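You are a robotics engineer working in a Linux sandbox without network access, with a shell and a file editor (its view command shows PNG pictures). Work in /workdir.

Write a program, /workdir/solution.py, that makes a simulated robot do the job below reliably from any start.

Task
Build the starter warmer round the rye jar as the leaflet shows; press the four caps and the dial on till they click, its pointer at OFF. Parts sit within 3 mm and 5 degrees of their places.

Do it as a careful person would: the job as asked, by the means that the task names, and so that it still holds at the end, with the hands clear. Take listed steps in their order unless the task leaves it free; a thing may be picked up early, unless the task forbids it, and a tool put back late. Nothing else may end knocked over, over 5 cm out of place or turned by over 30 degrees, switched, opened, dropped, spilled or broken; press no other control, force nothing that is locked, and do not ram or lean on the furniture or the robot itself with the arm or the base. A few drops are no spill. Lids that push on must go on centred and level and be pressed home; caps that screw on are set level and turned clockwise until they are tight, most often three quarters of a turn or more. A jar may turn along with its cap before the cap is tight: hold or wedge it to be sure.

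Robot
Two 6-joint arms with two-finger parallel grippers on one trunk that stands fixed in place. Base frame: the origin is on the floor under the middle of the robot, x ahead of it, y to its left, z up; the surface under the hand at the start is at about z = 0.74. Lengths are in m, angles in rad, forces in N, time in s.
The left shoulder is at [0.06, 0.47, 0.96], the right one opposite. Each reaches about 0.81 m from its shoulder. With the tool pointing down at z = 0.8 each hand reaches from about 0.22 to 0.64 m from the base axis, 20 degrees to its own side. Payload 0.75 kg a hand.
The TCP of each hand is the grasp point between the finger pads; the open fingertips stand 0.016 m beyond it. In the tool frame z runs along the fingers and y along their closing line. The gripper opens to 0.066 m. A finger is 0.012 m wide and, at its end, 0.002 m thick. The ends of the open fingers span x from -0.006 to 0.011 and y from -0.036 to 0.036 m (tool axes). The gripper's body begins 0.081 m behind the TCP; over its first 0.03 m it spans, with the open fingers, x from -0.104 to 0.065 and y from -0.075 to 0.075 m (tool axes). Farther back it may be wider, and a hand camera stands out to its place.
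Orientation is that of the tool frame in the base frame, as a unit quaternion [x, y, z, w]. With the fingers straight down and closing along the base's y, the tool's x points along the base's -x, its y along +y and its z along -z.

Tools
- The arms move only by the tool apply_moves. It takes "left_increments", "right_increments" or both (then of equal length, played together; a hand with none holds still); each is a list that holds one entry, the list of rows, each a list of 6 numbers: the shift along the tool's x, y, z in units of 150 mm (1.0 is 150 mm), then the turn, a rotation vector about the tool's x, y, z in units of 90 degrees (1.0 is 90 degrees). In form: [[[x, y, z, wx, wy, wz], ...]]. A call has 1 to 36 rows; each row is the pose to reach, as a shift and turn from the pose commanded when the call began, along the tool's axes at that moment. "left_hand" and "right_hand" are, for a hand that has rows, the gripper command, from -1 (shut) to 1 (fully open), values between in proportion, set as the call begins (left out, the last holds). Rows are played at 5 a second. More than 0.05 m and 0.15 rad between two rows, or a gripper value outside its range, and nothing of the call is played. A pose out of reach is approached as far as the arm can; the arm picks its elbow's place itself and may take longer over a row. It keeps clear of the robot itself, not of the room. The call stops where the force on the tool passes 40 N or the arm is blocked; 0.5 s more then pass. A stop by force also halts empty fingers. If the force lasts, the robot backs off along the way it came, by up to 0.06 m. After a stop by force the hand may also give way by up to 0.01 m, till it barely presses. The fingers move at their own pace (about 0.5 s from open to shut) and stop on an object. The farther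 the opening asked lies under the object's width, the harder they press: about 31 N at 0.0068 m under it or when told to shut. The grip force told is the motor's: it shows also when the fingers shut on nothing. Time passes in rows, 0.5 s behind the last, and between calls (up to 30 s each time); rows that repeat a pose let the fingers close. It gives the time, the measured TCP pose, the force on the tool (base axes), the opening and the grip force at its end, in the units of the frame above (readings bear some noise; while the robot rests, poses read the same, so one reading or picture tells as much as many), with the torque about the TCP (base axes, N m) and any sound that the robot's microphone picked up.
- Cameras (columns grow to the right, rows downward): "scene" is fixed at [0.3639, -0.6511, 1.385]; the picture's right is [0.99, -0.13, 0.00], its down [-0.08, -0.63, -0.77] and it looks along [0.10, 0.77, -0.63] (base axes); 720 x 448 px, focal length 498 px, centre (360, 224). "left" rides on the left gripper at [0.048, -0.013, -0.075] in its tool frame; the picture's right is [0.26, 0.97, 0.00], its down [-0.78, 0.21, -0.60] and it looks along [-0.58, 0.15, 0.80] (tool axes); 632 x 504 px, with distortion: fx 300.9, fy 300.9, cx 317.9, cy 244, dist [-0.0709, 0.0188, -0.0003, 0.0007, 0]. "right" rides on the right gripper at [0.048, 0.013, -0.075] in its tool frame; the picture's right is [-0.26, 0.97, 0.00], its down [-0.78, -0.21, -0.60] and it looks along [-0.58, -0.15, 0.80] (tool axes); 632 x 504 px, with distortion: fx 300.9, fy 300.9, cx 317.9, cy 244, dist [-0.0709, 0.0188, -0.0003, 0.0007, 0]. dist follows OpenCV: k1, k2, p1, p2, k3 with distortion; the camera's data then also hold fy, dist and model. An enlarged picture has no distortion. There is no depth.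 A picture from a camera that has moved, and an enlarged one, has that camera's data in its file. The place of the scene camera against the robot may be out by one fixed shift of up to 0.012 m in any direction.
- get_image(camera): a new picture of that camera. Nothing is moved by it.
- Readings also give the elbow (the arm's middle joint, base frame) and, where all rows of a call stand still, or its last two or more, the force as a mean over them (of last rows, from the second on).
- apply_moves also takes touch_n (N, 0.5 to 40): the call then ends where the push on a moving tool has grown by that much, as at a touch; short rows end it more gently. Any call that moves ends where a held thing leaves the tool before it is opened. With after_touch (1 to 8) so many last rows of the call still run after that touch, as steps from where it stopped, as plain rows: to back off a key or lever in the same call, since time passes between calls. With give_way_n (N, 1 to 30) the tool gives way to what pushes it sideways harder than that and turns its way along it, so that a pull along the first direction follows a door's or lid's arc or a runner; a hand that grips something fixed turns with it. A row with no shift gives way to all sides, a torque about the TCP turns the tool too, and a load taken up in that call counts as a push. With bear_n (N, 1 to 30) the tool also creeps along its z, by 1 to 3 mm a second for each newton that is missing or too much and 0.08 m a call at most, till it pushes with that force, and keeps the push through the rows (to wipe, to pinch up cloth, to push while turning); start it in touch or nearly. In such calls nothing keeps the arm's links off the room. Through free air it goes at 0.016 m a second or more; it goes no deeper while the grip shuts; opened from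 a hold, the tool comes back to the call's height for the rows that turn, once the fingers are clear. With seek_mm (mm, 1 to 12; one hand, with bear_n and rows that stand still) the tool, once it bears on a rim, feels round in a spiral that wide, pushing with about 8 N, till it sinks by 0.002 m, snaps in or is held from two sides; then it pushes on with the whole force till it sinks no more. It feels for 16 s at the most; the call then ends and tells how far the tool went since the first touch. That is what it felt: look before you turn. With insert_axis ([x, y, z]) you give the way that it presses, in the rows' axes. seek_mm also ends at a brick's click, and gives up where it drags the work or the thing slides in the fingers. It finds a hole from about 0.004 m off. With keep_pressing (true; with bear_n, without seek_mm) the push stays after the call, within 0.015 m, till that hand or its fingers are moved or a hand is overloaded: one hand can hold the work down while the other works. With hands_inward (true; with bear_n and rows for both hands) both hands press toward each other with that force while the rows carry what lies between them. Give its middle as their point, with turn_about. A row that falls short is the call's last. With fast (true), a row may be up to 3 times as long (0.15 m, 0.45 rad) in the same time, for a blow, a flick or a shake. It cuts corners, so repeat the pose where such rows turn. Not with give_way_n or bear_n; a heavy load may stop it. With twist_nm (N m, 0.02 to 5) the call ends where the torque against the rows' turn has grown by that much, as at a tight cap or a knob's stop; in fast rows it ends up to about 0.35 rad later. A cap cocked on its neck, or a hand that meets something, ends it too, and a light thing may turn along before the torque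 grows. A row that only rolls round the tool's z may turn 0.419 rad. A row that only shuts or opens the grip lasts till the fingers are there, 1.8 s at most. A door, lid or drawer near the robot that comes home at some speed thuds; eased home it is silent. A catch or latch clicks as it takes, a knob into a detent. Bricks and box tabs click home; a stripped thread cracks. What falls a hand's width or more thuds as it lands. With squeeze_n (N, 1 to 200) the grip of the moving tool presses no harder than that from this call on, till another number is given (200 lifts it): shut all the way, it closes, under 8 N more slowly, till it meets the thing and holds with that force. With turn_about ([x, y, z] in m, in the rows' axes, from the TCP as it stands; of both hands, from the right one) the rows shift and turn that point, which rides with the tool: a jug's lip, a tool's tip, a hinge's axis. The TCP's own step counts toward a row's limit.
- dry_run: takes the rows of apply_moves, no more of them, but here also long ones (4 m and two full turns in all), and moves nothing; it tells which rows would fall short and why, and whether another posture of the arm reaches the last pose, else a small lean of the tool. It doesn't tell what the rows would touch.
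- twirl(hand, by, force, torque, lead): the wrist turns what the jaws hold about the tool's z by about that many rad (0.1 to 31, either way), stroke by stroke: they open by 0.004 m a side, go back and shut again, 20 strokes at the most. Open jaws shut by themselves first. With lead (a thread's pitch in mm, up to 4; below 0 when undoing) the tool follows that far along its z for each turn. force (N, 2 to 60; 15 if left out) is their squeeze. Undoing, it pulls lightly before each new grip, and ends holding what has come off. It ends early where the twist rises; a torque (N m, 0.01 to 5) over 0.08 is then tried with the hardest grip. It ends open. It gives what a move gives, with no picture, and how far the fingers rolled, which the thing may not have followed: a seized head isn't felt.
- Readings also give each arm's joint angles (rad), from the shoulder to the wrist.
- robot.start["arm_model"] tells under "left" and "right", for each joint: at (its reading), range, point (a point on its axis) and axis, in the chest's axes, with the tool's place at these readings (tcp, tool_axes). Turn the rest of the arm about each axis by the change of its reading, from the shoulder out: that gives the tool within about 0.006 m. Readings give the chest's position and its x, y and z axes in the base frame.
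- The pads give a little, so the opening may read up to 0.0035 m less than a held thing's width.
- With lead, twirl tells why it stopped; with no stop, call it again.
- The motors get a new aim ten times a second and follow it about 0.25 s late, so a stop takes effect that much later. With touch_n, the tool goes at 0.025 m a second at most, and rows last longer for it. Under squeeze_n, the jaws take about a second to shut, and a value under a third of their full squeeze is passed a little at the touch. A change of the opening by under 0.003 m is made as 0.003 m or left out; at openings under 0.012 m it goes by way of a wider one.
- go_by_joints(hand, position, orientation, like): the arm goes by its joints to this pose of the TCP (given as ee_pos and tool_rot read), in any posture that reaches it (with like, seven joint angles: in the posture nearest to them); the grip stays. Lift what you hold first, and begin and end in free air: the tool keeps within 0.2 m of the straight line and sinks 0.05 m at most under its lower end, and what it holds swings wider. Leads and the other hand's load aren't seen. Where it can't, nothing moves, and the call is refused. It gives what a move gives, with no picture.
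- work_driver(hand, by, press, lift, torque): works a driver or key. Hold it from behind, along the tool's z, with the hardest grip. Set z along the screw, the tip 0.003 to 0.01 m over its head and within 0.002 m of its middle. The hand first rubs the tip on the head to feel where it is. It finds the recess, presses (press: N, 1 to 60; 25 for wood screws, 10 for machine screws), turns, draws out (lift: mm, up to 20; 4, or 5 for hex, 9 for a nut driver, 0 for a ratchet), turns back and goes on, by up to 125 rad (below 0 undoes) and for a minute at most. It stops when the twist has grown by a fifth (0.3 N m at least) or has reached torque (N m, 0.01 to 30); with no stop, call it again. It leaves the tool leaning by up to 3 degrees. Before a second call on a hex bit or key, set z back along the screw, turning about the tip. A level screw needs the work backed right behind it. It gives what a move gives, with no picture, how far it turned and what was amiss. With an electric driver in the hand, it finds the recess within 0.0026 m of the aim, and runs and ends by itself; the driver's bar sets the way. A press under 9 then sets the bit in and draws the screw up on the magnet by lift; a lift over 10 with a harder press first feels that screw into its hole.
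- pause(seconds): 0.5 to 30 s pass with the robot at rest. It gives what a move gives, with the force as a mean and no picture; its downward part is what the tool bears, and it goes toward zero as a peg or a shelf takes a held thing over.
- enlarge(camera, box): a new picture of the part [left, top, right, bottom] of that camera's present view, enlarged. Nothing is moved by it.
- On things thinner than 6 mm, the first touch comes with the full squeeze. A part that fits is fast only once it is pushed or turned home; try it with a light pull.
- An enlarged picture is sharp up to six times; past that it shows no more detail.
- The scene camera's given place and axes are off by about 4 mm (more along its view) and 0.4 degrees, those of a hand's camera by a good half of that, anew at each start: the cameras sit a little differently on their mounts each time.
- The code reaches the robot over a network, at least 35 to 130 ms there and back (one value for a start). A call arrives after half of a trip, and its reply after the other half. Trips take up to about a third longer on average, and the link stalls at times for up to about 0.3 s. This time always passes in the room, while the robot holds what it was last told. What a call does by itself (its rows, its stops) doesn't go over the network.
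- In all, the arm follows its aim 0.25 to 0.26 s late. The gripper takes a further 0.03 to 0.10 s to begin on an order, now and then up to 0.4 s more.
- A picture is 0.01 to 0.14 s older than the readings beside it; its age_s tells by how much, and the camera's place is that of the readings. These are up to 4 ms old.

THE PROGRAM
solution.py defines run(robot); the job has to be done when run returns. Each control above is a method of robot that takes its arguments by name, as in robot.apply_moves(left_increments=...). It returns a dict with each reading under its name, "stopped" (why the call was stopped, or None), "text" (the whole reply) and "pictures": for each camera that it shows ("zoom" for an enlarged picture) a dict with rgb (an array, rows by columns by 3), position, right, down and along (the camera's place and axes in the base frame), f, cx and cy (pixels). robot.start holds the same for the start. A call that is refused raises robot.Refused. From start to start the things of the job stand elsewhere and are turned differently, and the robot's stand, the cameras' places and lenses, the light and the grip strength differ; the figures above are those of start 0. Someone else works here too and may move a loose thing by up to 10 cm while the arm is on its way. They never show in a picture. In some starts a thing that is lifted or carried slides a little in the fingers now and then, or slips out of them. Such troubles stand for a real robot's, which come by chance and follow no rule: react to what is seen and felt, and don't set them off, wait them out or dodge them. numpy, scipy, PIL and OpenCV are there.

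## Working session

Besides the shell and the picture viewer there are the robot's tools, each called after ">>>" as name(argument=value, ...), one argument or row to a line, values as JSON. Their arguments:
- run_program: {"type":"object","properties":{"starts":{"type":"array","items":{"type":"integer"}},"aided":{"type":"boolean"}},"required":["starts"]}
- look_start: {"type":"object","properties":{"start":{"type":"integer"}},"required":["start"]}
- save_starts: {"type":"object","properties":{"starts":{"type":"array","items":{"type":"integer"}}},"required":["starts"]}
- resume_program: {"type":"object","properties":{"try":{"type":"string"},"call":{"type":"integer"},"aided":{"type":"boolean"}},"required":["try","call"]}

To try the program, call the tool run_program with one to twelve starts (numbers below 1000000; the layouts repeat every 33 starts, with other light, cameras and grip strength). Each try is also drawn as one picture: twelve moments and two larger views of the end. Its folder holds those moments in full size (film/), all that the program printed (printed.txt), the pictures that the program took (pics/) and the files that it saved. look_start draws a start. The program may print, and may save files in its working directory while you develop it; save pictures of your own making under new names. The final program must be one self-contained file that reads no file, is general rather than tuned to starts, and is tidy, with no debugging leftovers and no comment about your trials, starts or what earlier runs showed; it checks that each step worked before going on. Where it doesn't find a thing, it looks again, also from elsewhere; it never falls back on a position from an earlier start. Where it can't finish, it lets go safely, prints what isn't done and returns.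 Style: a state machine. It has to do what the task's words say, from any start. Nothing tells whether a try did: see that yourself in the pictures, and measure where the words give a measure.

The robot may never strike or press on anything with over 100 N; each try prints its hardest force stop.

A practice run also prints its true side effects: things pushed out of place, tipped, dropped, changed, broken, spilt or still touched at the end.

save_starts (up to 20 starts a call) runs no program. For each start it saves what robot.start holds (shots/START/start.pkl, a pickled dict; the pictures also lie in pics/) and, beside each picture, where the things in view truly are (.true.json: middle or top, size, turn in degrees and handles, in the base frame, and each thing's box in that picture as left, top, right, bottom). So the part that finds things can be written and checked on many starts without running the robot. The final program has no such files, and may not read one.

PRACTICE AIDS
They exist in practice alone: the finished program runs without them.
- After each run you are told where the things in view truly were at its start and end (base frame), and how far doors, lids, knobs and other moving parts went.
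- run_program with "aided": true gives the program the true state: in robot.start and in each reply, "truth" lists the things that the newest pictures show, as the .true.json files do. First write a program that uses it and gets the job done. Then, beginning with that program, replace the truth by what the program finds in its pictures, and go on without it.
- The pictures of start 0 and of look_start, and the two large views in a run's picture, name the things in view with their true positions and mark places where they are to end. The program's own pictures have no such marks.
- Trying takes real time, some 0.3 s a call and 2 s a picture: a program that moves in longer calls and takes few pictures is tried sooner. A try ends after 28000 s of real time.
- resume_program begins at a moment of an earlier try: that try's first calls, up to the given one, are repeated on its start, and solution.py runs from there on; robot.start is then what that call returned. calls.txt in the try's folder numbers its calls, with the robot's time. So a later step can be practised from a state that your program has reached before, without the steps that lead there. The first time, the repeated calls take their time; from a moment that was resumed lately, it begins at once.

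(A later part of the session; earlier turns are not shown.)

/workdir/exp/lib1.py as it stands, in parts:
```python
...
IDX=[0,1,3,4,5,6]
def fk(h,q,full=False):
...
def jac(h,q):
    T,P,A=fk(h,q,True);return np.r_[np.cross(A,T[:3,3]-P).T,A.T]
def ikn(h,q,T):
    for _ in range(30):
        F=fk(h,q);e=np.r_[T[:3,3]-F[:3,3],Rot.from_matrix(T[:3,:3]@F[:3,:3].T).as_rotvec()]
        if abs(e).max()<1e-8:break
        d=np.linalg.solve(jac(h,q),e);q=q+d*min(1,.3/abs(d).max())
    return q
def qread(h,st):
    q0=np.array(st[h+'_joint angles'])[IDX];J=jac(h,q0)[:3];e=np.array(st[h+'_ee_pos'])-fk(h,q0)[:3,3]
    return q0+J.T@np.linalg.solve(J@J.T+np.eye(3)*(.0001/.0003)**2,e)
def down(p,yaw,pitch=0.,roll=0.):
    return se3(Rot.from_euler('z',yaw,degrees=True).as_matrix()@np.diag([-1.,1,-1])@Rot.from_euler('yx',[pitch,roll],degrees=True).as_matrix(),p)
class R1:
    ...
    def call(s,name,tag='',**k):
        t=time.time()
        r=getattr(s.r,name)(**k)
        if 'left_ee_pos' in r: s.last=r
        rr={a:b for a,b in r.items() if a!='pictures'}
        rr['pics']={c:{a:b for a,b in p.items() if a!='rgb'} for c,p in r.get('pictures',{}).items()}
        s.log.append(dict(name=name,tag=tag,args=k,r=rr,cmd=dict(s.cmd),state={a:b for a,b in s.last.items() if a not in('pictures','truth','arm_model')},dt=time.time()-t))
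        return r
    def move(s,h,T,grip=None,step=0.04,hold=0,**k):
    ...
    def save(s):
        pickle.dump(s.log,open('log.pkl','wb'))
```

>>> run_program(
  starts=[0,5,9,13],
)

```text
start 0: the program ran to its end; ended at 144 s after 117 calls; force stops 0; side effects: none; picture: runs/005_start0/film.png
truly, at the start (base frame, m): warmer base middle [0.378, 0.064, 0.762], turned 93.0 degrees; heat plate middle [0.338, 0.223, 0.746], turned -98.0 degrees; rye starter jar middle [0.548, -0.014, 0.778], turned 30.0 degrees; corner post middle [0.446, 0.35, 0.813], turned -90.0 degrees; warmer pane middle [0.432, 0.239, 0.794], turned -94.0 degrees; corner post middle [0.496, 0.35, 0.813], turned -90.0 degrees; warmer pane middle [0.477, 0.236, 0.794], turned -94.0 degrees; corner post middle [0.546, 0.35, 0.813], turned -90.0 degrees; warmer pane middle [0.522, 0.233, 0.794], turned -94.0 degrees; corner post middle [0.596, 0.35, 0.813], turned -90.0 degrees; warmer pane middle [0.567, 0.23, 0.794], turned -94.0 degrees; top frame middle [0.449, -0.206, 0.744], turned 148.0 degrees; warmer lid middle [0.606, -0.122, 0.755], turned 71.0 degrees; post cap middle [0.293, -0.072, 0.746], turned -91.0 degrees; post cap middle [0.334, -0.049, 0.746], turned -169.0 degrees; post cap middle [0.333, -0.093, 0.746], turned -34.0 degrees
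truly, at the end (base frame, m): warmer base middle [0.378, 0.064, 0.762], turned 93.0 degrees; heat plate middle [0.338, 0.223, 0.746], turned -98.0 degrees; rye starter jar middle [0.548, -0.014, 0.778], turned 30.0 degrees; corner post middle [0.446, 0.35, 0.813], turned -90.0 degrees; warmer pane middle [0.432, 0.239, 0.794], turned -94.0 degrees; corner post middle [0.496, 0.35, 0.813], turned -90.0 degrees; warmer pane middle [0.477, 0.236, 0.794], turned -94.0 degrees; corner post middle [0.546, 0.35, 0.813], turned -90.0 degrees; warmer pane middle [0.522, 0.233, 0.794], turned -94.0 degrees; corner post middle [0.596, 0.35, 0.813], turned -90.0 degrees; warmer pane middle [0.567, 0.23, 0.794], turned -94.0 degrees; top frame middle [0.449, -0.206, 0.744], turned 148.0 degrees; warmer lid middle [0.606, -0.122, 0.755], turned 71.0 degrees; post cap middle [0.293, -0.072, 0.746], turned -91.0 degrees; post cap middle [0.334, -0.049, 0.746], turned -169.0 degrees; post cap middle [0.333, -0.093, 0.746], turned -34.0 degrees

start 5: the program ran to its end; ended at 139 s after 117 calls; force stops 0; side effects: none; picture: runs/005_start5/film.png
truly, at the start (base frame, m): warmer base middle [0.553, 0.032, 0.762], turned -95.0 degrees; heat plate middle [0.355, 0.027, 0.746], turned -158.0 degrees; rye starter jar middle [0.668, -0.113, 0.778], turned 150.0 degrees; corner post middle [0.507, 0.306, 0.813], turned -87.0 degrees; warmer pane middle [0.501, 0.189, 0.794], turned -88.0 degrees; corner post middle [0.557, 0.309, 0.813], turned -87.0 degrees; warmer pane middle [0.546, 0.191, 0.794], turned -88.0 degrees; corner post middle [0.607, 0.312, 0.813], turned -87.0 degrees; warmer pane middle [0.591, 0.193, 0.794], turned -88.0 degrees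; corner post middle [0.656, 0.314, 0.813], turned -87.0 degrees; warmer pane middle [0.636, 0.195, 0.794], turned -88.0 degrees; top frame middle [0.537, -0.196, 0.744], turned -111.0 degrees; warmer lid middle [0.679, -0.217, 0.755], turned 7.0 degrees; post cap middle [0.416, -0.051, 0.746], turned -162.0 degrees; post cap middle [0.34, -0.096, 0.746], turned -99.0 degrees; post cap middle [0.352, -0.164, 0.746], turned -148.0 degrees
truly, at the end (base frame, m): warmer base middle [0.553, 0.032, 0.762], turned -95.0 degrees; heat plate middle [0.355, 0.027, 0.746], turned -158.0 degrees; rye starter jar middle [0.668, -0.113, 0.778], turned 150.0 degrees; corner post middle [0.507, 0.306, 0.813], turned -87.0 degrees; warmer pane middle [0.501, 0.189, 0.794], turned -88.0 degrees; corner post middle [0.557, 0.309, 0.813], turned -87.0 degrees; warmer pane middle [0.546, 0.191, 0.794], turned -88.0 degrees; corner post middle [0.607, 0.312, 0.813], turned -87.0 degrees; warmer pane middle [0.591, 0.193, 0.794], turned -88.0 degrees; corner post middle [0.656, 0.314, 0.813], turned -87.0 degrees; warmer pane middle [0.636, 0.195, 0.794], turned -88.0 degrees; top frame middle [0.537, -0.196, 0.744], turned -111.0 degrees; warmer lid middle [0.679, -0.217, 0.755], turned 7.0 degrees; post cap middle [0.416, -0.051, 0.746], turned -162.0 degrees; post cap middle [0.34, -0.096, 0.746], turned -99.0 degrees; post cap middle [0.352, -0.164, 0.746], turned -148.0 degrees

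start 9: the program ran to its end; ended at 144 s after 117 calls; force stops 0; side effects: none; picture: runs/005_start9/film.png
truly, at the start (base frame, m): warmer base middle [0.473, 0.075, 0.762], turned -90.0 degrees; heat plate middle [0.38, 0.225, 0.746], turned -45.0 degrees; rye starter jar middle [0.575, -0.057, 0.778], turned 87.0 degrees; corner post middle [0.418, 0.366, 0.813], turned -89.0 degrees; warmer pane middle [0.53, 0.225, 0.794], turned -91.0 degrees; corner post middle [0.468, 0.366, 0.813], turned -89.0 degrees; warmer pane middle [0.575, 0.224, 0.794], turned -91.0 degrees; corner post middle [0.518, 0.367, 0.813], turned -89.0 degrees; warmer pane middle [0.62, 0.223, 0.794], turned -91.0 degrees; corner post middle [0.568, 0.367, 0.813], turned -89.0 degrees; warmer pane middle [0.665, 0.221, 0.794], turned -91.0 degrees; top frame middle [0.447, -0.107, 0.744], turned -74.0 degrees; warmer lid middle [0.641, -0.191, 0.755], turned -151.0 degrees; post cap middle [0.34, 0.031, 0.746], turned -134.0 degrees; post cap middle [0.326, -0.051, 0.746], turned 82.0 degrees; post cap middle [0.325, -0.234, 0.746], turned -15.0 degrees
truly, at the end (base frame, m): warmer base middle [0.473, 0.075, 0.762], turned -90.0 degrees; heat plate middle [0.38, 0.225, 0.746], turned -45.0 degrees; rye starter jar middle [0.575, -0.057, 0.778], turned 87.0 degrees; corner post middle [0.418, 0.366, 0.813], turned -89.0 degrees; warmer pane middle [0.53, 0.225, 0.794], turned -91.0 degrees; corner post middle [0.468, 0.366, 0.813], turned -89.0 degrees; warmer pane middle [0.575, 0.224, 0.794], turned -91.0 degrees; corner post middle [0.518, 0.367, 0.813], turned -89.0 degrees; warmer pane middle [0.62, 0.223, 0.794], turned -91.0 degrees;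 corner post middle [0.568, 0.367, 0.813], turned -89.0 degrees; warmer pane middle [0.665, 0.221, 0.794], turned -91.0 degrees; top frame middle [0.447, -0.107, 0.744], turned -74.0 degrees; warmer lid middle [0.641, -0.191, 0.755], turned -151.0 degrees; post cap middle [0.34, 0.031, 0.746], turned -134.0 degrees; post cap middle [0.326, -0.051, 0.746], turned 82.0 degrees; post cap middle [0.325, -0.234, 0.746], turned -15.0 degrees

start 13: the program ran to its end; ended at 136 s after 117 calls; force stops 0; side effects: none; picture: runs/005_start13/film.png
truly, at the start (base frame, m): warmer base middle [0.604, 0.133, 0.762], turned 173.0 degrees; heat plate middle [0.313, 0.252, 0.746], turned -42.0 degrees; rye starter jar middle [0.418, -0.203, 0.778], turned 12.0 degrees; corner post middle [0.512, 0.429, 0.813], turned -83.0 degrees; warmer pane middle [0.483, 0.329, 0.794], turned -96.0 degrees; corner post middle [0.561, 0.435, 0.813], turned -83.0 degrees; warmer pane middle [0.528, 0.324, 0.794], turned -96.0 degrees; corner post middle [0.611, 0.441, 0.813], turned -83.0 degrees; warmer pane middle [0.573, 0.319, 0.794], turned -96.0 degrees; corner post middle [0.661, 0.447, 0.813], turned -83.0 degrees; warmer pane middle [0.618, 0.314, 0.794], turned -96.0 degrees; top frame middle [0.407, 0.046, 0.744], turned -85.0 degrees; warmer lid middle [0.563, -0.211, 0.755], turned 129.0 degrees; post cap middle [0.277, 0.161, 0.746], turned 176.0 degrees; post cap middle [0.29, 0.054, 0.746], turned 6.0 degrees; post cap middle [0.32, -0.062, 0.746], turned -164.0 degrees
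truly, at the end (base frame, m): warmer base middle [0.604, 0.133, 0.762], turned 173.0 degrees; heat plate middle [0.313, 0.252, 0.746], turned -42.0 degrees; rye starter jar middle [0.418, -0.203, 0.778], turned 12.0 degrees; corner post middle [0.512, 0.429, 0.813], turned -83.0 degrees; warmer pane middle [0.483, 0.329, 0.794], turned -96.0 degrees; corner post middle [0.561, 0.435, 0.813], turned -83.0 degrees; warmer pane middle [0.528, 0.324, 0.794], turned -96.0 degrees; corner post middle [0.611, 0.441, 0.813], turned -83.0 degrees; warmer pane middle [0.573, 0.319, 0.794], turned -96.0 degrees; corner post middle [0.661, 0.447, 0.813], turned -83.0 degrees; warmer pane middle [0.618, 0.314, 0.794], turned -96.0 degrees; top frame middle [0.407, 0.046, 0.744], turned -85.0 degrees; warmer lid middle [0.563, -0.211, 0.755], turned 129.0 degrees; post cap middle [0.277, 0.161, 0.746], turned 176.0 degrees; post cap middle [0.29, 0.054, 0.746], turned 6.0 degrees; post cap middle [0.32, -0.062, 0.746], turned -164.0 degrees
```

```bash
cd /workdir; ls -la --time-style=full-iso runs/005*/solution.py runs/005*/log.pkl; cat > exp/fr1.py <<'EOF'
exec(open('/workdir/exp/lib1.py').read())
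import matplotlib
EOF
python3 -c "import matplotlib; print(matplotlib.__version__)"; cat > exp/fr1.py <<'EOF'
exec(open('/workdir/exp/lib1.py').read())
np.set_printoptions(precision=1,suppress=True,linewidth=220,floatmode='fixed')
L=pickle.load(open('/workdir/runs/005_start0/log.pkl','rb'))
h='left';qp=None
for l in L[:50]:
    st=l['state'];q=qread(h,st);qc=ikn(h,q,l['cmd'][h]);tau=jac(h,q).T@np.r_[st.get(h+'_mean force',st[h+'_wrist_force']),st[h+'_ft_torque']]
    f=lambda a:' '.join('%6.1f'%x for x in a)
    print('%-5s %5.1f'%(l['tag'],st['time_s']),'e',f((qc-q)*1e3),' dq',f((q-qp)*1e3) if qp is not None else '',' tau',' '.join('%5.2f'%x for x in tau));qp=q
EOF
python3 exp/fr1.py
```

```text
-rw-r--r-- 1 agent agent 277259 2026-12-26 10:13:01.372455096 +0000 runs/005_start0/log.pkl
-rw-r--r-- 1 agent agent   3431 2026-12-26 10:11:37.324920102 +0000 runs/005_start0/solution.py
-rw-r--r-- 1 agent agent 276569 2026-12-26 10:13:01.128533714 +0000 runs/005_start13/log.pkl
-rw-r--r-- 1 agent agent   3431 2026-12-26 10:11:38.141173820 +0000 runs/005_start13/solution.py
-rw-r--r-- 1 agent agent 276445 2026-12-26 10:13:03.036455022 +0000 runs/005_start5/log.pkl
-rw-r--r-- 1 agent agent   3431 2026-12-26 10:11:37.194909935 +0000 runs/005_start5/solution.py
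-rw-r--r-- 1 agent agent 276239 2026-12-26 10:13:02.736455035 +0000 runs/005_start9/log.pkl
-rw-r--r-- 1 agent agent   3431 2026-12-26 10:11:38.006620728 +0000 runs/005_start9/solution.py
go      2.6 e    4.4   10.6   -6.3    2.8   -4.5   -3.5  dq   tau -0.04  0.59  1.91  0.01  1.31 -0.02
step    3.5 e    2.9    7.0   -1.7    4.5  -12.0   -3.9  dq    2.9    7.0   -2.3   -4.1   -0.3    0.0  tau  0.25  1.01  2.45  0.16  1.60  0.04
p1      4.6 e    2.8    4.0    2.8    4.5  -12.3   -3.9  dq    0.1    3.0   -4.5    0.0    0.3    0.0  tau -0.11  0.56  2.01 -0.00  1.41 -0.00
p2      7.2 e    2.4    2.5    5.4    4.3  -12.0   -3.9  dq    0.4    1.5   -2.6    0.2   -0.3    0.0  tau -0.01  0.44  1.65  0.03  1.16  0.01
step    8.2 e    4.6   -5.6    8.2    3.8  -10.9   -2.2  dq   11.4   -0.9    4.6   13.8   -5.0   -9.0  tau -0.20 -0.95 -1.53 -0.11 -0.69 -0.04
p1      9.3 e    4.4   -5.2    6.8    3.8  -10.6   -2.2  dq    0.2   -0.3    1.4    0.1   -0.3    0.0  tau  0.04 -0.56 -1.15 -0.04 -0.58 -0.02
step   10.5 e   -0.0    9.0   -5.1    3.3    2.2   -0.8  dq    1.2    1.0   -0.4  -12.3   12.1   19.0  tau  0.02 -0.05  0.45  0.02  0.27  0.02
p1     11.6 e   -0.0    8.3   -3.9    3.3    1.8   -0.8  dq   -0.0    0.6   -1.2    0.0    0.4    0.0  tau -0.12  0.16  0.64  0.01  0.34  0.02
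step   12.4 e   -2.5    5.1    1.7    2.6   -8.6   -5.1  dq   -1.4    0.1   -0.0    0.2   -3.1    0.0  tau  0.33 -0.37  0.25  0.09  0.48 -0.01
p1     13.6 e   -2.0    5.1    1.3    2.8   -6.9   -5.1  dq   -0.5    0.0    0.4   -0.2   -1.7    0.0  tau  0.10 -0.18  0.28  0.01  0.41 -0.02
step   14.6 e   -2.1   -4.7   -5.5    1.4   -5.7   -2.7  dq  -11.4    0.1   -0.5  -32.8  -21.5  -24.0  tau  0.09  0.76  0.69  0.07  0.27  0.01
p1     15.7 e   -2.0   -4.5   -5.2    1.4   -5.5   -2.7  dq   -0.1   -0.2   -0.3   -0.0   -0.1    0.0  tau  0.17  0.41  0.54  0.08  0.31  0.03
step   16.9 e    2.7    4.0    4.1    5.5   -9.7   -0.6  dq   -0.2   10.4   -4.0    4.9   16.3   -7.0  tau -0.21  0.55  1.79 -0.10  1.08 -0.00
p1     18.0 e    2.6    3.9    4.3    5.5   -9.5   -0.6  dq    0.1    0.1   -0.2    0.0   -0.2    0.0  tau -0.07  0.34  1.35 -0.07  0.86 -0.02
step   18.8 e    6.6    4.7    0.4   -1.0  -16.6    3.7  dq    7.3    2.0   -5.5   -3.9  -26.0    9.0  tau -0.17  0.45  2.06 -0.02  1.53  0.01
p1     19.9 e    6.5    4.8    0.6   -1.1  -14.5    3.7  dq    0.0   -0.1   -0.1    0.0   -2.1    0.0  tau -0.26  0.44  1.86 -0.07  1.36 -0.03
p2     22.6 e    5.3    3.2    4.4   -0.7  -14.9    1.7  dq    1.2    1.6   -3.8   -0.3    0.3    2.0  tau -0.15  0.30  1.56 -0.04  1.19 -0.02
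step   23.6 e    0.2   -3.9    0.6    7.3    4.0    2.6  dq    0.2   -0.6    6.5    6.1   -0.2    1.0  tau  0.11 -0.31 -1.08 -0.03 -0.71 -0.01
p1     24.7 e    0.2   -4.1    0.3    7.3    3.8    2.6  dq   -0.1    0.2    0.3   -0.0    0.2    0.0  tau  0.02 -0.57 -1.18 -0.07 -0.65 -0.03
step   26.0 e   -2.3    0.5    2.6    4.3    3.2   -2.1  dq  -14.6    0.4    5.3   13.8   12.0   14.0  tau  0.16 -0.19 -0.52  0.03 -0.43  0.00
p1     27.1 e   -2.3    0.4    2.5    4.3    3.1   -2.1  dq    0.0    0.1    0.2    0.0    0.1    0.0  tau  0.17 -0.20 -0.07  0.06 -0.06  0.01
step   28.0 e   -1.2  -10.4    0.5    6.5   -4.8   -7.2  dq    1.8   -0.7    1.0   -0.1    3.6    0.0  tau  0.06 -0.11 -0.35  0.00 -0.21 -0.00
p1     29.1 e   -1.4  -10.8    0.3    6.4   -0.7   -4.2  dq    0.3    0.3    0.2    0.1   -4.0   -3.0  tau -0.02 -0.09 -0.62  0.01 -0.56  0.00
step   30.3 e   -1.3  -13.2    3.0    6.3    4.1   -6.5  dq    1.8   -0.0    0.1   19.3    2.1   -7.0  tau  0.01 -0.51 -1.40 -0.02 -0.97 -0.01
p1     31.4 e   -1.4  -13.1    2.8    6.3    3.9   -6.5  dq    0.1   -0.1    0.2    0.0    0.2    0.0  tau -0.07 -0.06 -0.56 -0.04 -0.51  0.01
step   32.6 e   -4.1  -27.6  -12.2    4.1    6.4   -0.5  dq  -12.6   -4.5   -1.7    0.8    0.0   28.0  tau  0.09  0.74 -0.03  0.04 -0.25  0.02
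p1     33.7 e   -3.4  -27.2  -11.9    3.6    6.4   -0.5  dq   -0.8   -0.4   -0.3    0.5   -0.0    0.0  tau  0.20  0.63 -0.39  0.05 -0.50 -0.03
step   34.6 e    0.7  -20.7   -8.3    6.2   10.0   -8.6  dq    3.1   -0.1    0.2   -0.3    0.2   -2.0  tau  0.19  0.48  0.15  0.04 -0.19 -0.02
p1     35.7 e    0.6  -19.7   -8.2    6.2    8.5   -8.6  dq    0.1   -1.1   -0.1    0.0    1.5    0.0  tau -0.14  0.64  0.21 -0.10 -0.18 -0.01
p2     38.3 e    0.4  -19.1   -7.8    6.1    8.5   -8.6  dq    0.2   -0.6   -0.3    0.1   -0.0    0.0  tau -0.04  0.58  0.05 -0.07 -0.31 -0.01
step   39.3 e   -2.5    5.0   -7.0    6.0    5.8   -1.0  dq   -0.4    7.3   -1.4   31.8   50.3  -51.0  tau  0.09  0.69  1.90 -0.03  1.10  0.03
p1     40.4 e   -1.2    5.1   -6.8    3.7    5.9   -1.0  dq   -1.3   -0.1   -0.2    2.3   -0.1    0.0  tau  0.13  0.42  1.54  0.05  0.93  0.04
step   41.6 e    5.1    8.1   -3.5    3.3    6.7   -3.0  dq   13.2   17.8   13.8   -6.3   -8.1   -8.0  tau -0.15 -0.91 -0.73  0.03 -0.14  0.03
p1     42.8 e    4.7    7.7   -3.8    4.1    6.6   -3.0  dq    0.4    0.3    0.3   -0.9    0.1    0.0  tau -0.04 -0.75 -0.42  0.06  0.03  0.04
step   43.6 e    0.9  -12.1    3.1    2.6   -1.4   -7.3  dq    0.2   -0.4   12.2   -3.9  -27.4   -6.0  tau  0.11 -0.98 -1.62  0.13 -0.71 -0.01
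p1     44.7 e    1.0  -12.0    1.9    4.7   -0.5   -6.3  dq   -0.1   -0.0    1.2   -2.0   -0.9   -1.0  tau -0.10 -0.61 -1.46  0.01 -0.79  0.01
step   45.7 e    3.6  -21.9   -9.6    2.0    0.1   -4.0  dq    1.5    0.0   -9.8  -38.2   -1.8   -7.0  tau -0.27  0.93  1.15 -0.05  0.50  0.02
p1     46.8 e    3.4  -21.9   -7.8    1.9   -0.1   -4.0  dq    0.1    0.0   -1.8    0.1    0.2    0.0  tau -0.20  1.14  0.96 -0.03  0.28  0.05
step   48.0 e    0.0  -24.7   -4.4    8.5   -2.2   -3.0  dq    2.0   -0.6   -0.6   -0.0   -0.2   17.0  tau -0.08  1.12  0.92 -0.06  0.22  0.02
p1     49.1 e   -0.1  -24.8   -2.7    8.5   -2.5   -3.0  dq    0.1    0.1   -1.6    0.1    0.3    0.0  tau -0.16  1.05  0.87 -0.08  0.20 -0.03
step   50.0 e    3.0  -10.1    3.8    3.5   -4.2    4.9  dq    3.0   -0.1   -1.4   -9.0    2.7   26.0  tau  0.13  1.14  1.80  0.12  0.82 -0.01
p1     51.1 e    2.9  -10.3    5.4    3.4   -4.5    4.9  dq    0.1    0.2   -1.5    0.0    0.3    0.0  tau -0.13  0.89  1.77  0.01  0.88  0.01
p2     53.7 e    2.8  -10.2    7.3    3.4   -6.5    4.9  dq    0.2   -0.1   -2.0    0.1    2.1    0.0  tau -0.13  0.80  1.48  0.01  0.74  0.01
step   54.8 e   -0.4   -8.5    9.8   -2.2  -11.8    4.4  dq   -8.8   -0.1   -0.3   -9.9  -23.2   11.0  tau  0.13  0.21  0.74  0.08  0.60 -0.03
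p1     55.9 e   -0.3   -8.5    9.8   -2.2  -11.7    4.4  dq   -0.1    0.0   -0.1   -0.0   -0.1    0.0  tau  0.08  0.18  0.54  0.09  0.44  0.02
step   57.1 e    1.1  -24.4   13.4    8.0    1.6   -3.5  dq   23.2   -0.8    0.8    5.1    0.1    2.0  tau -0.13 -0.18 -1.23 -0.11 -0.98 -0.02
p1     58.2 e    1.0  -23.7   12.1    8.0    1.8   -3.5  dq    0.1   -0.7    1.4    0.0   -0.2    0.0  tau -0.19 -0.29 -1.43 -0.08 -1.08  0.03
step   59.0 e   -4.1  -32.9   14.3    1.5    0.4  -12.3  dq    1.0  -17.8    2.9  -42.4   15.8  -58.0  tau  0.18 -0.40 -1.98  0.05 -1.50  0.03
p1     60.1 e   -4.3  -32.3   14.1    3.4   -1.5  -10.3  dq    0.3   -0.6    0.2   -1.9    2.0   -2.0  tau  0.02 -0.15 -2.02 -0.00 -1.62  0.04
step   61.2 e    1.7  -30.8    0.7   11.1   -1.1    1.3  dq   43.7  -32.6    0.4   42.3   28.6   82.0  tau -0.20  1.30  1.01 -0.08  0.09 -0.03Traceback (most recent call last):
  File "<string>", line 1, in <module>
    import matplotlib; print(matplotlib.__version__)
    ^^^^^^^^^^^^^^^^^
ModuleNotFoundError: No module named 'matplotlib'
```

```bash
cd /workdir; cat > plot.py <<'EOF'
from PIL import Image, ImageDraw
import numpy as np
COL=[(200,0,0),(0,0,220),(0,150,0),(200,120,0),(150,0,150),(0,150,150),(0,0,0),(120,120,120)]
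def panel(series,title='',w=460,h=330,lines=False):
    im=Image.new('RGB',(w,h),'white');d=ImageDraw.Draw(im)
    X=np.concatenate([np.asarray(s[0],float) for s in series]);Y=np.concatenate([np.asarray(s[1],float) for s in series])
    x0,x1,y0,y1=X.min(),X.max()+1e-9,Y.min(),Y.max()+1e-9
    fx=lambda x:40+(x-x0)/(x1-x0)*(w-50);fy=lambda y:h-20-(y-y0)/(y1-y0)*(h-40)
    def ticks(a,b):
        s=10**np.floor(np.log10((b-a)/4));s*=[k for k in(1,2,5,10) if (b-a)/(s*k)<9][0];return np.arange(np.ceil(a/s)*s,b,s)
    for t in ticks(x0,x1):d.line([fx(t),15,fx(t),h-20],fill=(220,220,220) if abs(t)>1e-9 else (90,90,90));d.text((fx(t)-8,h-16),'%g'%round(t,6),fill='black')
    for t in ticks(y0,y1):d.line([40,fy(t),w-10,fy(t)],fill=(220,220,220) if abs(t)>1e-9 else (90,90,90));d.text((2,fy(t)-5),'%g'%round(t,6),fill='black')
    for k,s in enumerate(series):
        P=[(fx(x),fy(y)) for x,y in zip(s[0],s[1])]
        if lines and len(P)>1:d.line(P,fill=COL[k%8])
        for x,y in P:d.ellipse([x-1.5,y-1.5,x+1.5,y+1.5],fill=COL[k%8])
    d.text((45,2),title,fill='black');return im
def sheet(ims,out,cols=3):
    w,h=ims[0].size;M=Image.new('RGB',(w*cols,h*((len(ims)+cols-1)//cols)),'white')
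    for k,i in enumerate(ims):M.paste(i,(k%cols*w,k//cols*h))
    M.save(out)
EOF
cat > exp/fr2.py <<'EOF'
exec(open('/workdir/exp/lib1.py').read())
import sys;sys.path.insert(0,'/workdir');from plot import *
S=[[] for _ in range(6)]
for s in(0,5,9,13):
  L=pickle.load(open(f'/workdir/runs/005_start{s}/log.pkl','rb'))
  for h in('left','right'):
    qp=None;E=[];D=[];cur=None
    for l in L:
        if l['name']=='apply_moves':cur='left' if 'left_increments' in l['args'] else 'right'
        if l['tag']!='p1' or cur!=h:continue
        st=l['state'];q=qread(h,st);qc=ikn(h,q,l['cmd'][h])
        if qp is not None:E.append(qc-q);D.append(q-qp)
        qp=q
    E=np.array(E)*1e3;D=np.clip(np.array(D)*1e3,-25,25)
    for j in range(6):S[j].append((D[:,j],E[:,j]))
sheet([panel(S[j],f'joint {j}: e vs dq') for j in range(6)],'/workdir/tmp/a.png')
L=pickle.load(open(f'/workdir/runs/005_start0/log.pkl','rb'))
for l in L[:14]:print(l['tag'],l['state']['left_joint angles'],l['state']['left_ee_pos'],l['state']['right_joint angles'],l['state']['right_ee_pos'])
EOF
python3 exp/fr2.py
```

```text
go [0.866, 0.555, 0.0, 1.321, -0.003, 1.265, 0.089] [0.3806, 0.0933, 0.8934] [0.913, 0.33, 0.0, 1.182, 0.0, 1.642, 0.911] [0.3353, -0.1136, 1.0424]
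step [0.869, 0.562, 0.0, 1.319, -0.007, 1.265, 0.089] [0.3804, 0.0926, 0.8906] [0.913, 0.33, 0.0, 1.182, 0.0, 1.642, 0.911] [0.3353, -0.1136, 1.0424]
p1 [0.869, 0.565, 0.0, 1.314, -0.007, 1.265, 0.089] [0.3809, 0.0919, 0.8904] [0.913, 0.33, 0.0, 1.182, 0.0, 1.642, 0.911] [0.3353, -0.1136, 1.0425]
p2 [0.869, 0.567, 0.0, 1.312, -0.007, 1.265, 0.089] [0.3812, 0.091, 0.8905] [0.913, 0.33, 0.0, 1.182, 0.0, 1.644, 0.911] [0.3354, -0.1136, 1.0426]
step [0.881, 0.565, 0.0, 1.316, 0.007, 1.26, 0.08] [0.3748, 0.086, 0.8894] [0.913, 0.332, 0.0, 1.18, 0.0, 1.644, 0.911] [0.3354, -0.1136, 1.0426]
p1 [0.881, 0.565, 0.0, 1.318, 0.007, 1.26, 0.08] [0.3746, 0.086, 0.8892] [0.913, 0.332, 0.0, 1.18, 0.0, 1.644, 0.911] [0.3354, -0.1136, 1.0426]
step [0.883, 0.567, 0.0, 1.318, -0.005, 1.272, 0.099] [0.3745, 0.0891, 0.8891] [0.913, 0.332, 0.0, 1.18, 0.0, 1.644, 0.911] [0.3355, -0.1133, 1.0426]
p1 [0.883, 0.567, 0.0, 1.316, -0.005, 1.272, 0.099] [0.3745, 0.0891, 0.889] [0.913, 0.332, 0.0, 1.18, 0.0, 1.644, 0.911] [0.3355, -0.1133, 1.0426]
step [0.881, 0.567, 0.0, 1.316, -0.005, 1.269, 0.099] [0.3753, 0.0889, 0.8889] [0.913, 0.332, 0.0, 1.18, 0.0, 1.644, 0.911] [0.3355, -0.1133, 1.0426]
p1 [0.881, 0.567, 0.0, 1.316, -0.005, 1.267, 0.099] [0.3756, 0.0891, 0.8888] [0.913, 0.332, 0.0, 1.18, 0.0, 1.644, 0.911] [0.3355, -0.1133, 1.0426]
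step [0.869, 0.567, 0.0, 1.316, -0.038, 1.246, 0.075] [0.3876, 0.093, 0.889] [0.913, 0.332, 0.0, 1.18, 0.0, 1.644, 0.911] [0.3356, -0.1133, 1.0426]
p1 [0.869, 0.567, 0.0, 1.316, -0.038, 1.246, 0.075] [0.3878, 0.0929, 0.8892] [0.913, 0.332, 0.0, 1.18, 0.0, 1.644, 0.911] [0.3356, -0.1133, 1.0426]
step [0.869, 0.578, 0.0, 1.312, -0.033, 1.262, 0.068] [0.3853, 0.0947, 0.8853] [0.913, 0.332, 0.0, 1.18, 0.0, 1.644, 0.911] [0.3356, -0.1133, 1.0426]
p1 [0.869, 0.578, 0.0, 1.312, -0.033, 1.262, 0.068] [0.3854, 0.0945, 0.8853] [0.913, 0.332, 0.0, 1.18, 0.0, 1.644, 0.911] [0.3356, -0.1133, 1.0426]
```

View /workdir/tmp/a.png

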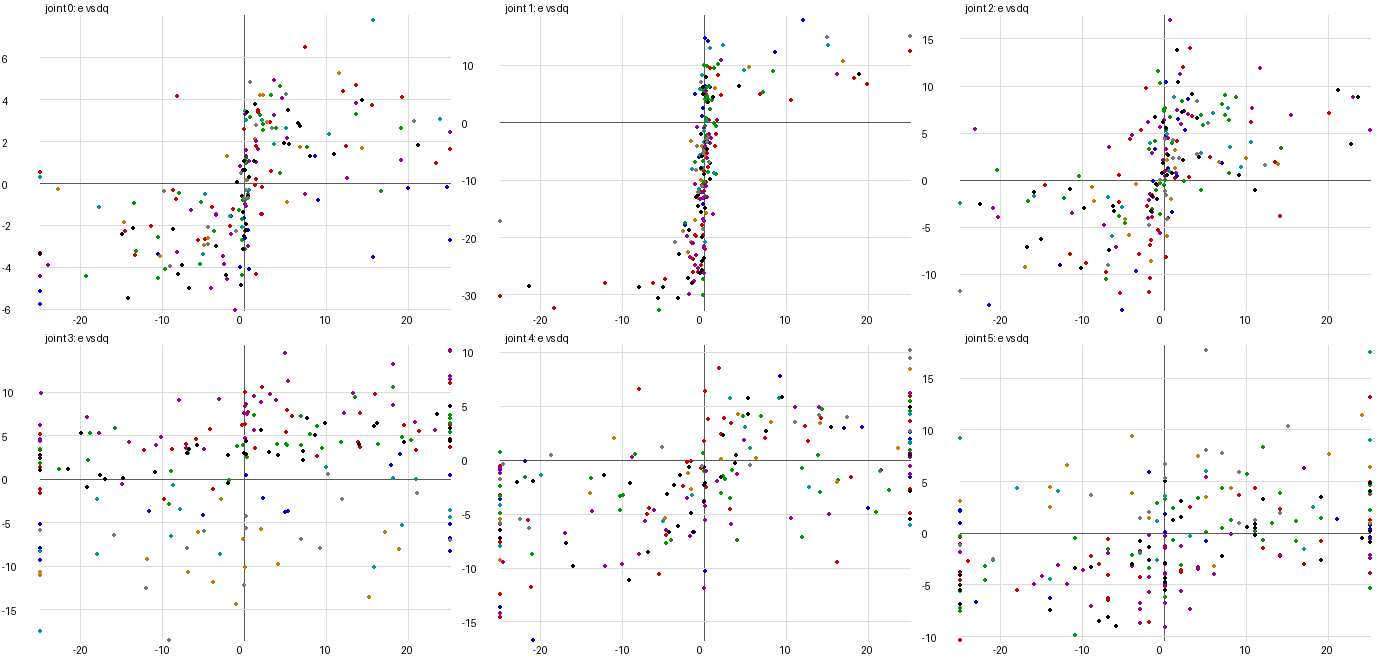

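```bash
cd /workdir; python3 - <<'EOF'
s=open('exp/lib1.py').read()
a=s.index('def qread');b=s.index('def down')
s=s[:a]+'''def qread(h,st):
    q0=np.array(st[h+'_joint angles'])[IDX];J=jac(h,q0);F=fk(h,q0)
    e=np.r_[np.array(st[h+'_ee_pos'])-F[:3,3],(Rot.from_quat(st[h+'_tool_rot'])*Rot.from_matrix(F[:3,:3].T)).as_rotvec()]
    return q0+J.T@np.linalg.solve(J@J.T+np.diag([.0001]*3+[.0007]*3)**2/.0006**2,e)
'''+s[b:]
open('exp/lib1.py','w').write(s)
EOF
cat > exp/e4.py <<'EOF'
def run(robot):
    s=R1(robot);h='left'
    T0=down([.38,.09,.89],-45)
    s.move(h,T0,hold=3,tag='go');q0=ikn(h,qread(h,s.last),T0)
    for k in range(8):
        s.move(h,fk(h,q0+(k%2)*np.array([.03,-.06,.04,.05,-.05,.05])),tag='ab',hold=2)
    s.move(h,T0,hold=2,tag='ab')
    for k in range(4): s.call('pause',seconds=1,tag='wait')
    for k in range(4): s.move(h,T0,hold=2,tag='same')
    for k in range(10):
        s.move(h,fk(h,q0+np.array([.003,0,0,0,0,0])*(k+1)),tag='j0')
    s.move(h,down([.38,.09,.93],-45),hold=2,tag='up')
    for k in range(14):
        s.move(h,down([.38,.09,.92-.004*k],-45),tag='down')
    for k in range(12):
        s.move(h,down([.38+.001*k,.09,.868],-45),tag='x')
    for k in range(12):
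        s.move(h,down([.391,.09+.001*k,.868],-45),tag='y')
    s.save()
EOF
cat exp/lib1.py exp/e4.py > solution.py
cat > exp/fr1.py <<'EOF'
import sys
exec(open('/workdir/exp/lib1.py').read())
L=pickle.load(open(f'/workdir/runs/{sys.argv[1]}/log.pkl','rb'))
h='left';qp=None
for l in L:
    st=l['state'];q=qread(h,st);qc=ikn(h,q,l['cmd'][h])
    f=lambda a:' '.join('%5.1f'%x for x in a)
    print('%-4s %4.1f'%(l['tag'],st['time_s']),'e',f((qc-q)*1e3),' dq',f((q-qp)*1e3) if qp is not None else '',' err',f((st[h+'_ee_pos']-l['cmd'][h][:3,3])*1e3),'F',f(st.get(h+'_mean force',st[h+'_wrist_force'])));qp=q
EOF
```

```text
(no output)
```

>>> run_program(
  starts=[0],
)

```text
start 0: the program ran to its end; ended at 66 s after 67 calls; force stops 0; side effects: none; picture: runs/006_start0/film.png
truly, at the start (base frame, m): warmer base middle [0.378, 0.064, 0.762], turned 93.0 degrees; heat plate middle [0.338, 0.223, 0.746], turned -98.0 degrees; rye starter jar middle [0.548, -0.014, 0.778], turned 30.0 degrees; corner post middle [0.446, 0.35, 0.813], turned -90.0 degrees; warmer pane middle [0.432, 0.239, 0.794], turned -94.0 degrees; corner post middle [0.496, 0.35, 0.813], turned -90.0 degrees; warmer pane middle [0.477, 0.236, 0.794], turned -94.0 degrees; corner post middle [0.546, 0.35, 0.813], turned -90.0 degrees; warmer pane middle [0.522, 0.233, 0.794], turned -94.0 degrees; corner post middle [0.596, 0.35, 0.813], turned -90.0 degrees; warmer pane middle [0.567, 0.23, 0.794], turned -94.0 degrees; top frame middle [0.449, -0.206, 0.744], turned 148.0 degrees; warmer lid middle [0.606, -0.122, 0.755], turned 71.0 degrees; post cap middle [0.293, -0.072, 0.746], turned -91.0 degrees; post cap middle [0.334, -0.049, 0.746], turned -169.0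 degrees; post cap middle [0.333, -0.093, 0.746], turned -34.0 degrees
truly, at the end (base frame, m): warmer base middle [0.378, 0.064, 0.762], turned 93.0 degrees; heat plate middle [0.338, 0.223, 0.746], turned -98.0 degrees; rye starter jar middle [0.548, -0.014, 0.778], turned 30.0 degrees; corner post middle [0.446, 0.35, 0.813], turned -90.0 degrees; warmer pane middle [0.432, 0.239, 0.794], turned -94.0 degrees; corner post middle [0.496, 0.35, 0.813], turned -90.0 degrees; warmer pane middle [0.477, 0.236, 0.794], turned -94.0 degrees; corner post middle [0.546, 0.35, 0.813], turned -90.0 degrees; warmer pane middle [0.522, 0.233, 0.794], turned -94.0 degrees; corner post middle [0.596, 0.35, 0.813], turned -90.0 degrees; warmer pane middle [0.567, 0.23, 0.794], turned -94.0 degrees; top frame middle [0.449, -0.206, 0.744], turned 148.0 degrees; warmer lid middle [0.606, -0.122, 0.755], turned 71.0 degrees; post cap middle [0.293, -0.072, 0.746], turned -91.0 degrees; post cap middle [0.334, -0.049, 0.746], turned -169.0 degrees; post cap middle [0.333, -0.093, 0.746], turned -34.0 degrees
```

```bash
cd /workdir; python3 exp/fr1.py 006_start0
```

```text
go    2.6 e   4.5   9.6  -5.9   2.9 -10.4  -4.1  dq   err   0.0   4.2   3.1 F  -3.9   4.8  -0.1
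ab    3.8 e   4.2   9.2  -4.4   2.8 -10.0  -3.8  dq   0.3   0.4  -1.6   0.1  -0.4  -0.2  err   0.2   3.8   3.3 F  -4.0   4.6  -0.1
ab    5.1 e   3.6 -17.2  -5.6   5.9  -2.6   4.5  dq  30.5 -33.6  41.2  46.9 -57.4  41.7  err   0.3   4.2 -10.2 F   4.6  -5.7  -0.4
ab    6.3 e   0.4  19.5 -20.3   1.7   2.6  -1.5  dq -26.8  23.4 -25.3 -45.8  44.7 -44.0  err  -2.2   3.5   3.8 F  -4.1   5.3  -0.5
ab    7.5 e   1.7 -27.3  10.8   5.7 -11.0   1.8  dq  28.7 -13.3   8.9  46.0 -36.4  46.7  err   1.1   1.6 -10.6 F   4.5  -6.0  -0.5
ab    8.7 e   0.1  12.9 -11.4  -2.3   2.9   2.5  dq -28.4  19.9 -17.8 -42.0  36.2 -50.7  err  -1.6   1.2   3.1 F  -4.1   5.0  -0.7
ab   10.0 e   3.5 -30.1  16.7   5.6 -17.4   1.0  dq  26.5 -17.0  11.9  42.1 -29.7  51.6  err   1.9   1.9 -10.3 F   5.0  -6.0   0.1
ab   11.2 e   1.0   4.1   4.6   1.7  -7.9   2.4  dq -27.5  25.7 -27.9 -46.1  40.5 -51.5  err   0.6   0.4   3.4 F  -4.4   5.0  -0.9
ab   12.4 e   3.5 -26.6   7.5  10.4  -9.5   1.2  dq  27.6 -29.3  37.1  41.3 -48.4  51.2  err   2.0   3.2 -11.2 F   4.6  -5.6  -0.3
ab   13.6 e  -3.9  12.8 -13.2   3.3   3.4  -7.0  dq -22.6  20.6 -19.3 -43.0  37.1 -41.8  err  -2.5   0.9   2.6 F  -4.3   5.1  -0.7
wait 15.2 e  -3.6  11.5 -10.4   3.0   1.9  -7.9  dq  -0.4   1.3  -2.8   0.3   1.5   0.9  err  -2.2   0.7   2.8 F  -4.5   5.2  -0.7
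wait 16.8 e  -3.3  11.1  -9.3   3.5   1.6  -7.8  dq  -0.3   0.4  -1.1  -0.5   0.3  -0.1  err  -1.8   0.6   2.8 F  -3.9   4.4  -0.4
wait 18.5 e  -2.7  10.6  -8.4   3.7   1.1  -7.6  dq  -0.6   0.5  -0.9  -0.2   0.6  -0.2  err  -1.5   0.8   2.8 F  -2.4   2.5   0.0
wait 20.1 e  -2.2  10.3  -8.0   3.3   0.7  -7.4  dq  -0.5   0.3  -0.4   0.4   0.3  -0.3  err  -1.3   0.8   2.8 F  -2.4   2.4   0.0
same 21.3 e  -2.0   9.9  -7.3   3.4   1.1  -7.3  dq  -0.3   0.4  -0.8  -0.1  -0.4  -0.1  err  -0.9   0.6   2.8 F  -1.8   2.2  -0.1
same 22.5 e  -2.0   9.7  -7.3   3.4   1.2  -7.3  dq  -0.0   0.2   0.0   0.0  -0.1   0.0  err  -0.9   0.6   2.7 F  -2.0   1.9  -0.1
same 23.7 e  -1.9   9.2  -6.7   3.5   1.1  -7.2  dq  -0.1   0.5  -0.6  -0.0   0.2  -0.0  err  -0.8   0.6   2.7 F  -1.6   2.0   0.2
same 25.0 e  -1.6   8.6  -5.9   3.6   0.5  -7.2  dq  -0.2   0.6  -0.8  -0.1   0.5  -0.1  err  -0.7   0.7   2.6 F  -1.7   1.8   0.5
j0   25.8 e   1.4   8.6  -5.9   3.6   0.5  -7.2  dq   0.0   0.0   0.0   0.0   0.0   0.0  err   0.4   1.7   2.6 F  -2.3   2.7  -0.6
j0   26.6 e   3.5   7.3  -5.9   3.7  -1.5  -3.3  dq   0.9   1.3  -0.1  -0.1   2.0  -3.8  err   0.9   2.7   2.0 F  -4.9   6.5  -0.6
j0   27.4 e   3.2   5.4  -1.3   3.5  -4.3  -3.6  dq   3.3   1.9  -4.6   0.2   2.8   0.3  err   1.1   2.1   2.3 F  -4.2   5.6  -0.7
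j0   28.3 e   0.5   5.4  -1.0   7.5  -4.0  -3.1  dq   5.7  -0.0  -0.3  -4.0  -0.3  -0.5  err   0.9   1.6   2.4 F  -4.0   5.1  -0.8
j0   29.1 e  -0.7   5.1  -0.7   7.1  -3.7  -6.0  dq   4.1   0.3  -0.2   0.4  -0.2   2.9  err   0.4   1.1   2.3 F  -3.1   4.8  -0.3
j0   29.9 e   0.2   3.4   2.3   4.4  -4.2  -3.4  dq   2.1   1.7  -3.0   2.7   0.4  -2.5  err   0.7   0.6   2.3 F  -2.8   4.4  -0.7
j0   30.7 e   3.1   3.3   2.7   2.2  -4.6  -0.4  dq   0.1   0.1  -0.4   2.2   0.4  -3.1  err   1.5   1.1   2.4 F  -4.6   5.5  -1.5
j0   31.6 e   3.7   2.6   3.4   1.4  -4.3   0.6  dq   2.4   0.7  -0.7   0.8  -0.3  -1.0  err   1.8   1.1   2.3 F  -3.7   5.2  -0.9
j0   32.4 e   2.5   2.8   3.5   1.7  -4.3  -4.1  dq   4.2  -0.2  -0.1  -0.3   0.1   4.7  err   1.3   0.8   2.4 F  -2.7   4.0  -0.6
j0   33.2 e   0.7   2.5   4.2   6.8  -4.1  -4.1  dq   4.8   0.2  -0.7  -5.2  -0.2   0.0  err   1.6   0.6   2.5 F  -1.6   2.4  -0.3
up   34.7 e   1.8 -33.9   0.6   2.3  -0.9  -1.1  dq -31.1  -0.8 -70.4   4.6 108.0  -3.0  err   0.2   1.8 -16.7 F  -1.0   0.4  -2.8
down 35.5 e   2.2 -24.8  15.9   1.6 -10.5  -1.2  dq  -0.3  -1.1   5.4   0.6 -18.9   0.1  err   1.7   0.1  -7.7 F   4.3  -4.9   1.2
down 36.3 e   2.2 -20.5  14.2   1.7  -8.0  -1.2  dq  -0.0  -0.8   9.5  -0.0 -13.8  -0.0  err   1.9  -0.1  -6.1 F   4.0  -5.0   0.9
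down 37.2 e   2.3 -16.7  14.4   1.3  -9.7  -1.1  dq  -0.1  -0.2   7.4   0.3  -9.4  -0.1  err   1.9  -0.1  -4.2 F   4.3  -4.4   0.5
down 38.1 e   2.1 -13.0  10.7   1.7  -7.8  -1.0  dq   0.2   0.0  11.1  -0.4 -13.0  -0.2  err   1.5   0.3  -3.4 F   3.0  -3.4   1.4
down 39.0 e   2.1  -8.8  10.7   1.7  -8.0  -1.2  dq  -0.1  -0.3   7.2   0.1 -10.9   0.3  err   1.6   0.2  -1.3 F   2.2  -3.0   1.0
down 39.8 e   2.2  -4.7  13.5   1.7 -10.8  -1.2  dq  -0.0  -0.0   4.1  -0.0  -8.1  -0.0  err   1.9  -0.1   1.5 F   2.4  -2.6   1.9
down 40.6 e   2.1  -0.2   8.8   1.3  -7.6  -1.2  dq   0.1  -0.4  11.5   0.4 -14.1  -0.0  err   1.6   0.1   2.4 F   1.1  -2.7   0.4
down 41.4 e   2.1   4.2   8.2   1.3  -6.0  -1.3  dq   0.0  -0.1   7.0  -0.0 -12.4   0.0  err   1.9  -0.3   4.5 F   0.3  -1.0   1.7
down 42.3 e   2.2   5.8  14.4   1.4  -9.4  -1.2  dq  -0.2   2.8   0.2  -0.1  -7.3  -0.1  err   2.8  -1.2   7.0 F   1.5  -0.3   1.7
down 43.1 e   2.5   5.3  15.6   1.5 -11.3  -1.1  dq  -0.2   5.1   4.9  -0.1  -8.8  -0.1  err   2.9  -1.1   7.0 F   1.5  -2.0   2.3
down 43.9 e   2.5   5.9  14.0   1.5  -9.5  -1.1  dq  -0.0   4.1   7.4   0.0 -12.3   0.0  err   2.9  -1.1   6.9 F   0.1  -1.1   1.9
down 44.7 e   2.3   4.0  17.1   1.4 -11.5  -1.2  dq   0.2   6.7   2.6   0.1  -8.6   0.1  err   3.1  -1.5   6.8 F   0.9  -2.0   1.6
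down 45.5 e   2.3   7.9  15.5   1.4 -13.7  -1.2  dq  -0.0   1.1   7.0  -0.0  -8.2  -0.0  err   2.7  -1.0   8.3 F   0.2  -0.8   2.0
down 46.4 e   2.3   9.5  11.7   1.4 -11.5  -1.2  dq   0.1   3.5   9.1   0.0 -12.6   0.0  err   2.4  -0.7   8.0 F   1.4  -1.1   1.5
x    47.2 e   2.3   9.1  11.4   1.4 -11.4  -1.2  dq   0.0   0.3   0.3   0.0  -0.1   0.0  err   2.3  -0.6   7.7 F   0.8  -1.0   1.7
x    48.1 e   0.7   8.2   7.6   1.4 -10.1  -2.8  dq   0.0   3.1  -0.1   0.0   0.4   0.0  err   1.1  -0.4   6.2 F  -0.2  -0.1   1.1
x    49.0 e   0.4   8.9   4.1   1.2  -8.6  -1.5  dq  -1.2   1.5  -0.3   0.2   0.2  -2.8  err   0.5   0.0   5.6 F  -1.8   1.1  -0.3
x    49.8 e  -1.2   6.9   0.3   1.5  -6.3  -3.1  dq   0.0   4.2  -0.1  -0.3  -0.6   0.1  err  -0.6   0.2   3.5 F  -4.0   5.1  -0.6
x    50.6 e  -2.1   8.8  -3.3   0.6  -4.4  -4.2  dq  -0.6   0.3  -0.2   0.9  -0.2  -0.4  err  -1.4   0.2   3.4 F  -2.8   3.1   0.5
x    51.5 e  -1.8   7.9  -5.3   0.4  -2.9  -3.8  dq  -1.9   3.1  -1.9   0.2   0.2  -2.0  err  -1.5   0.6   2.4 F  -5.0   5.5  -1.7
x    52.3 e  -1.6   9.0  -6.2   0.5  -1.5  -2.8  dq  -1.7   1.0  -3.1  -0.1   0.3  -2.5  err  -1.4   0.6   2.8 F  -4.8   4.6   0.3
x    53.1 e  -2.5   6.2  -2.2  -0.1   0.2  -4.0  dq  -0.6   5.1  -7.9   0.5   0.0  -0.3  err  -1.0  -0.8   2.4 F  -4.2   5.5  -0.4
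x    54.0 e  -1.9   4.4  -0.1  -0.0  -0.8  -3.5  dq  -2.1   4.0  -6.1  -0.0   2.7  -2.0  err  -0.6  -0.8   2.2 F  -4.5   5.4  -0.8
x    54.8 e  -1.5   6.4  -3.0   0.1   0.2  -3.1  dq  -1.8   0.2  -1.1  -0.2   0.7  -1.9  err  -0.8  -0.2   2.4 F  -4.4   4.3   0.2
x    55.6 e   0.5   8.4  -3.6   0.1  -1.4  -1.3  dq  -3.6   0.2  -3.4  -0.0   3.4  -3.3  err  -0.2   0.7   3.2 F  -5.0   5.8  -0.3
x    56.5 e   0.5   5.5  -3.0   0.3  -0.6  -1.1  dq  -1.4   5.2  -4.6  -0.1   0.9  -1.7  err  -0.1   0.5   1.9 F  -4.5   4.4   0.1
y    57.3 e   0.8   5.2  -2.1  -0.1  -0.8  -2.0  dq  -0.3   0.3  -0.8   0.3   0.2   0.9  err   0.1   0.4   2.0 F  -4.9   5.4  -0.2
y    58.1 e  -0.3   2.7   2.4   0.1  -2.1  -2.1  dq  -0.2  -0.1   0.1  -0.2  -0.8  -1.2  err   0.3  -0.5   2.0 F  -1.5   2.2   1.2
y    59.0 e   0.4   0.2   6.8   0.2  -5.0  -2.6  dq  -1.9   0.0   0.2  -0.1   0.9  -0.9  err   0.9  -0.7   2.0 F   0.8  -0.9   0.6
y    59.8 e   0.2  -3.0   9.7  -0.1  -7.0  -3.4  dq  -1.2   0.6   1.6   0.3   0.0  -0.6  err   0.9  -0.9   1.2 F   1.8  -2.6   2.8
y    60.6 e  -0.5  -5.5  10.8  -0.6  -7.5  -3.2  dq  -0.6  -0.0   3.5   0.5  -1.5  -1.5  err   0.6  -1.2   0.2 F   1.7  -3.2   1.1
y    61.4 e   0.3  -7.5  12.0  -0.4  -6.3  -3.1  dq  -2.1  -0.5   3.3  -0.2  -3.3  -1.4  err   1.2  -1.2  -0.4 F   2.0  -2.8   1.5
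y    62.2 e   0.1 -10.4  11.9  -0.3  -5.8  -2.8  dq  -1.1   0.4   4.6  -0.0  -2.4  -1.6  err   1.0  -1.2  -1.9 F   3.0  -2.9   1.1
y    63.1 e  -1.0 -13.1  16.1  -0.3  -7.8  -4.0  dq  -0.2   0.2   0.3  -0.1  -0.0  -0.1  err   1.0  -2.0  -2.1 F   2.6  -3.0   1.1
y    63.9 e  -0.4 -15.5  12.0   0.3  -7.0  -3.5  dq  -1.9  -0.1   8.5  -0.6  -2.7  -1.9  err   0.5  -0.8  -4.4 F   2.7  -4.6  -0.4
y    64.7 e  -0.2 -17.1  12.4   0.1  -6.9  -3.0  dq  -1.6  -1.0   4.0   0.2  -2.0  -1.8  err   0.5  -0.7  -5.0 F   3.4  -5.0   0.5
y    65.5 e  -1.4 -20.0  10.0   3.1  -6.0  -3.6  dq  -0.2   0.4   6.9  -3.0  -2.8  -0.7  err   0.0  -0.1  -7.1 F   3.4  -4.0  -0.1
y    66.4 e  -2.7 -22.3  13.1   3.1  -7.8  -5.0  dq   0.0  -0.1   1.3   0.0  -0.2   0.0  err  -0.3  -0.8  -7.4 F   4.3  -4.9   0.0
```

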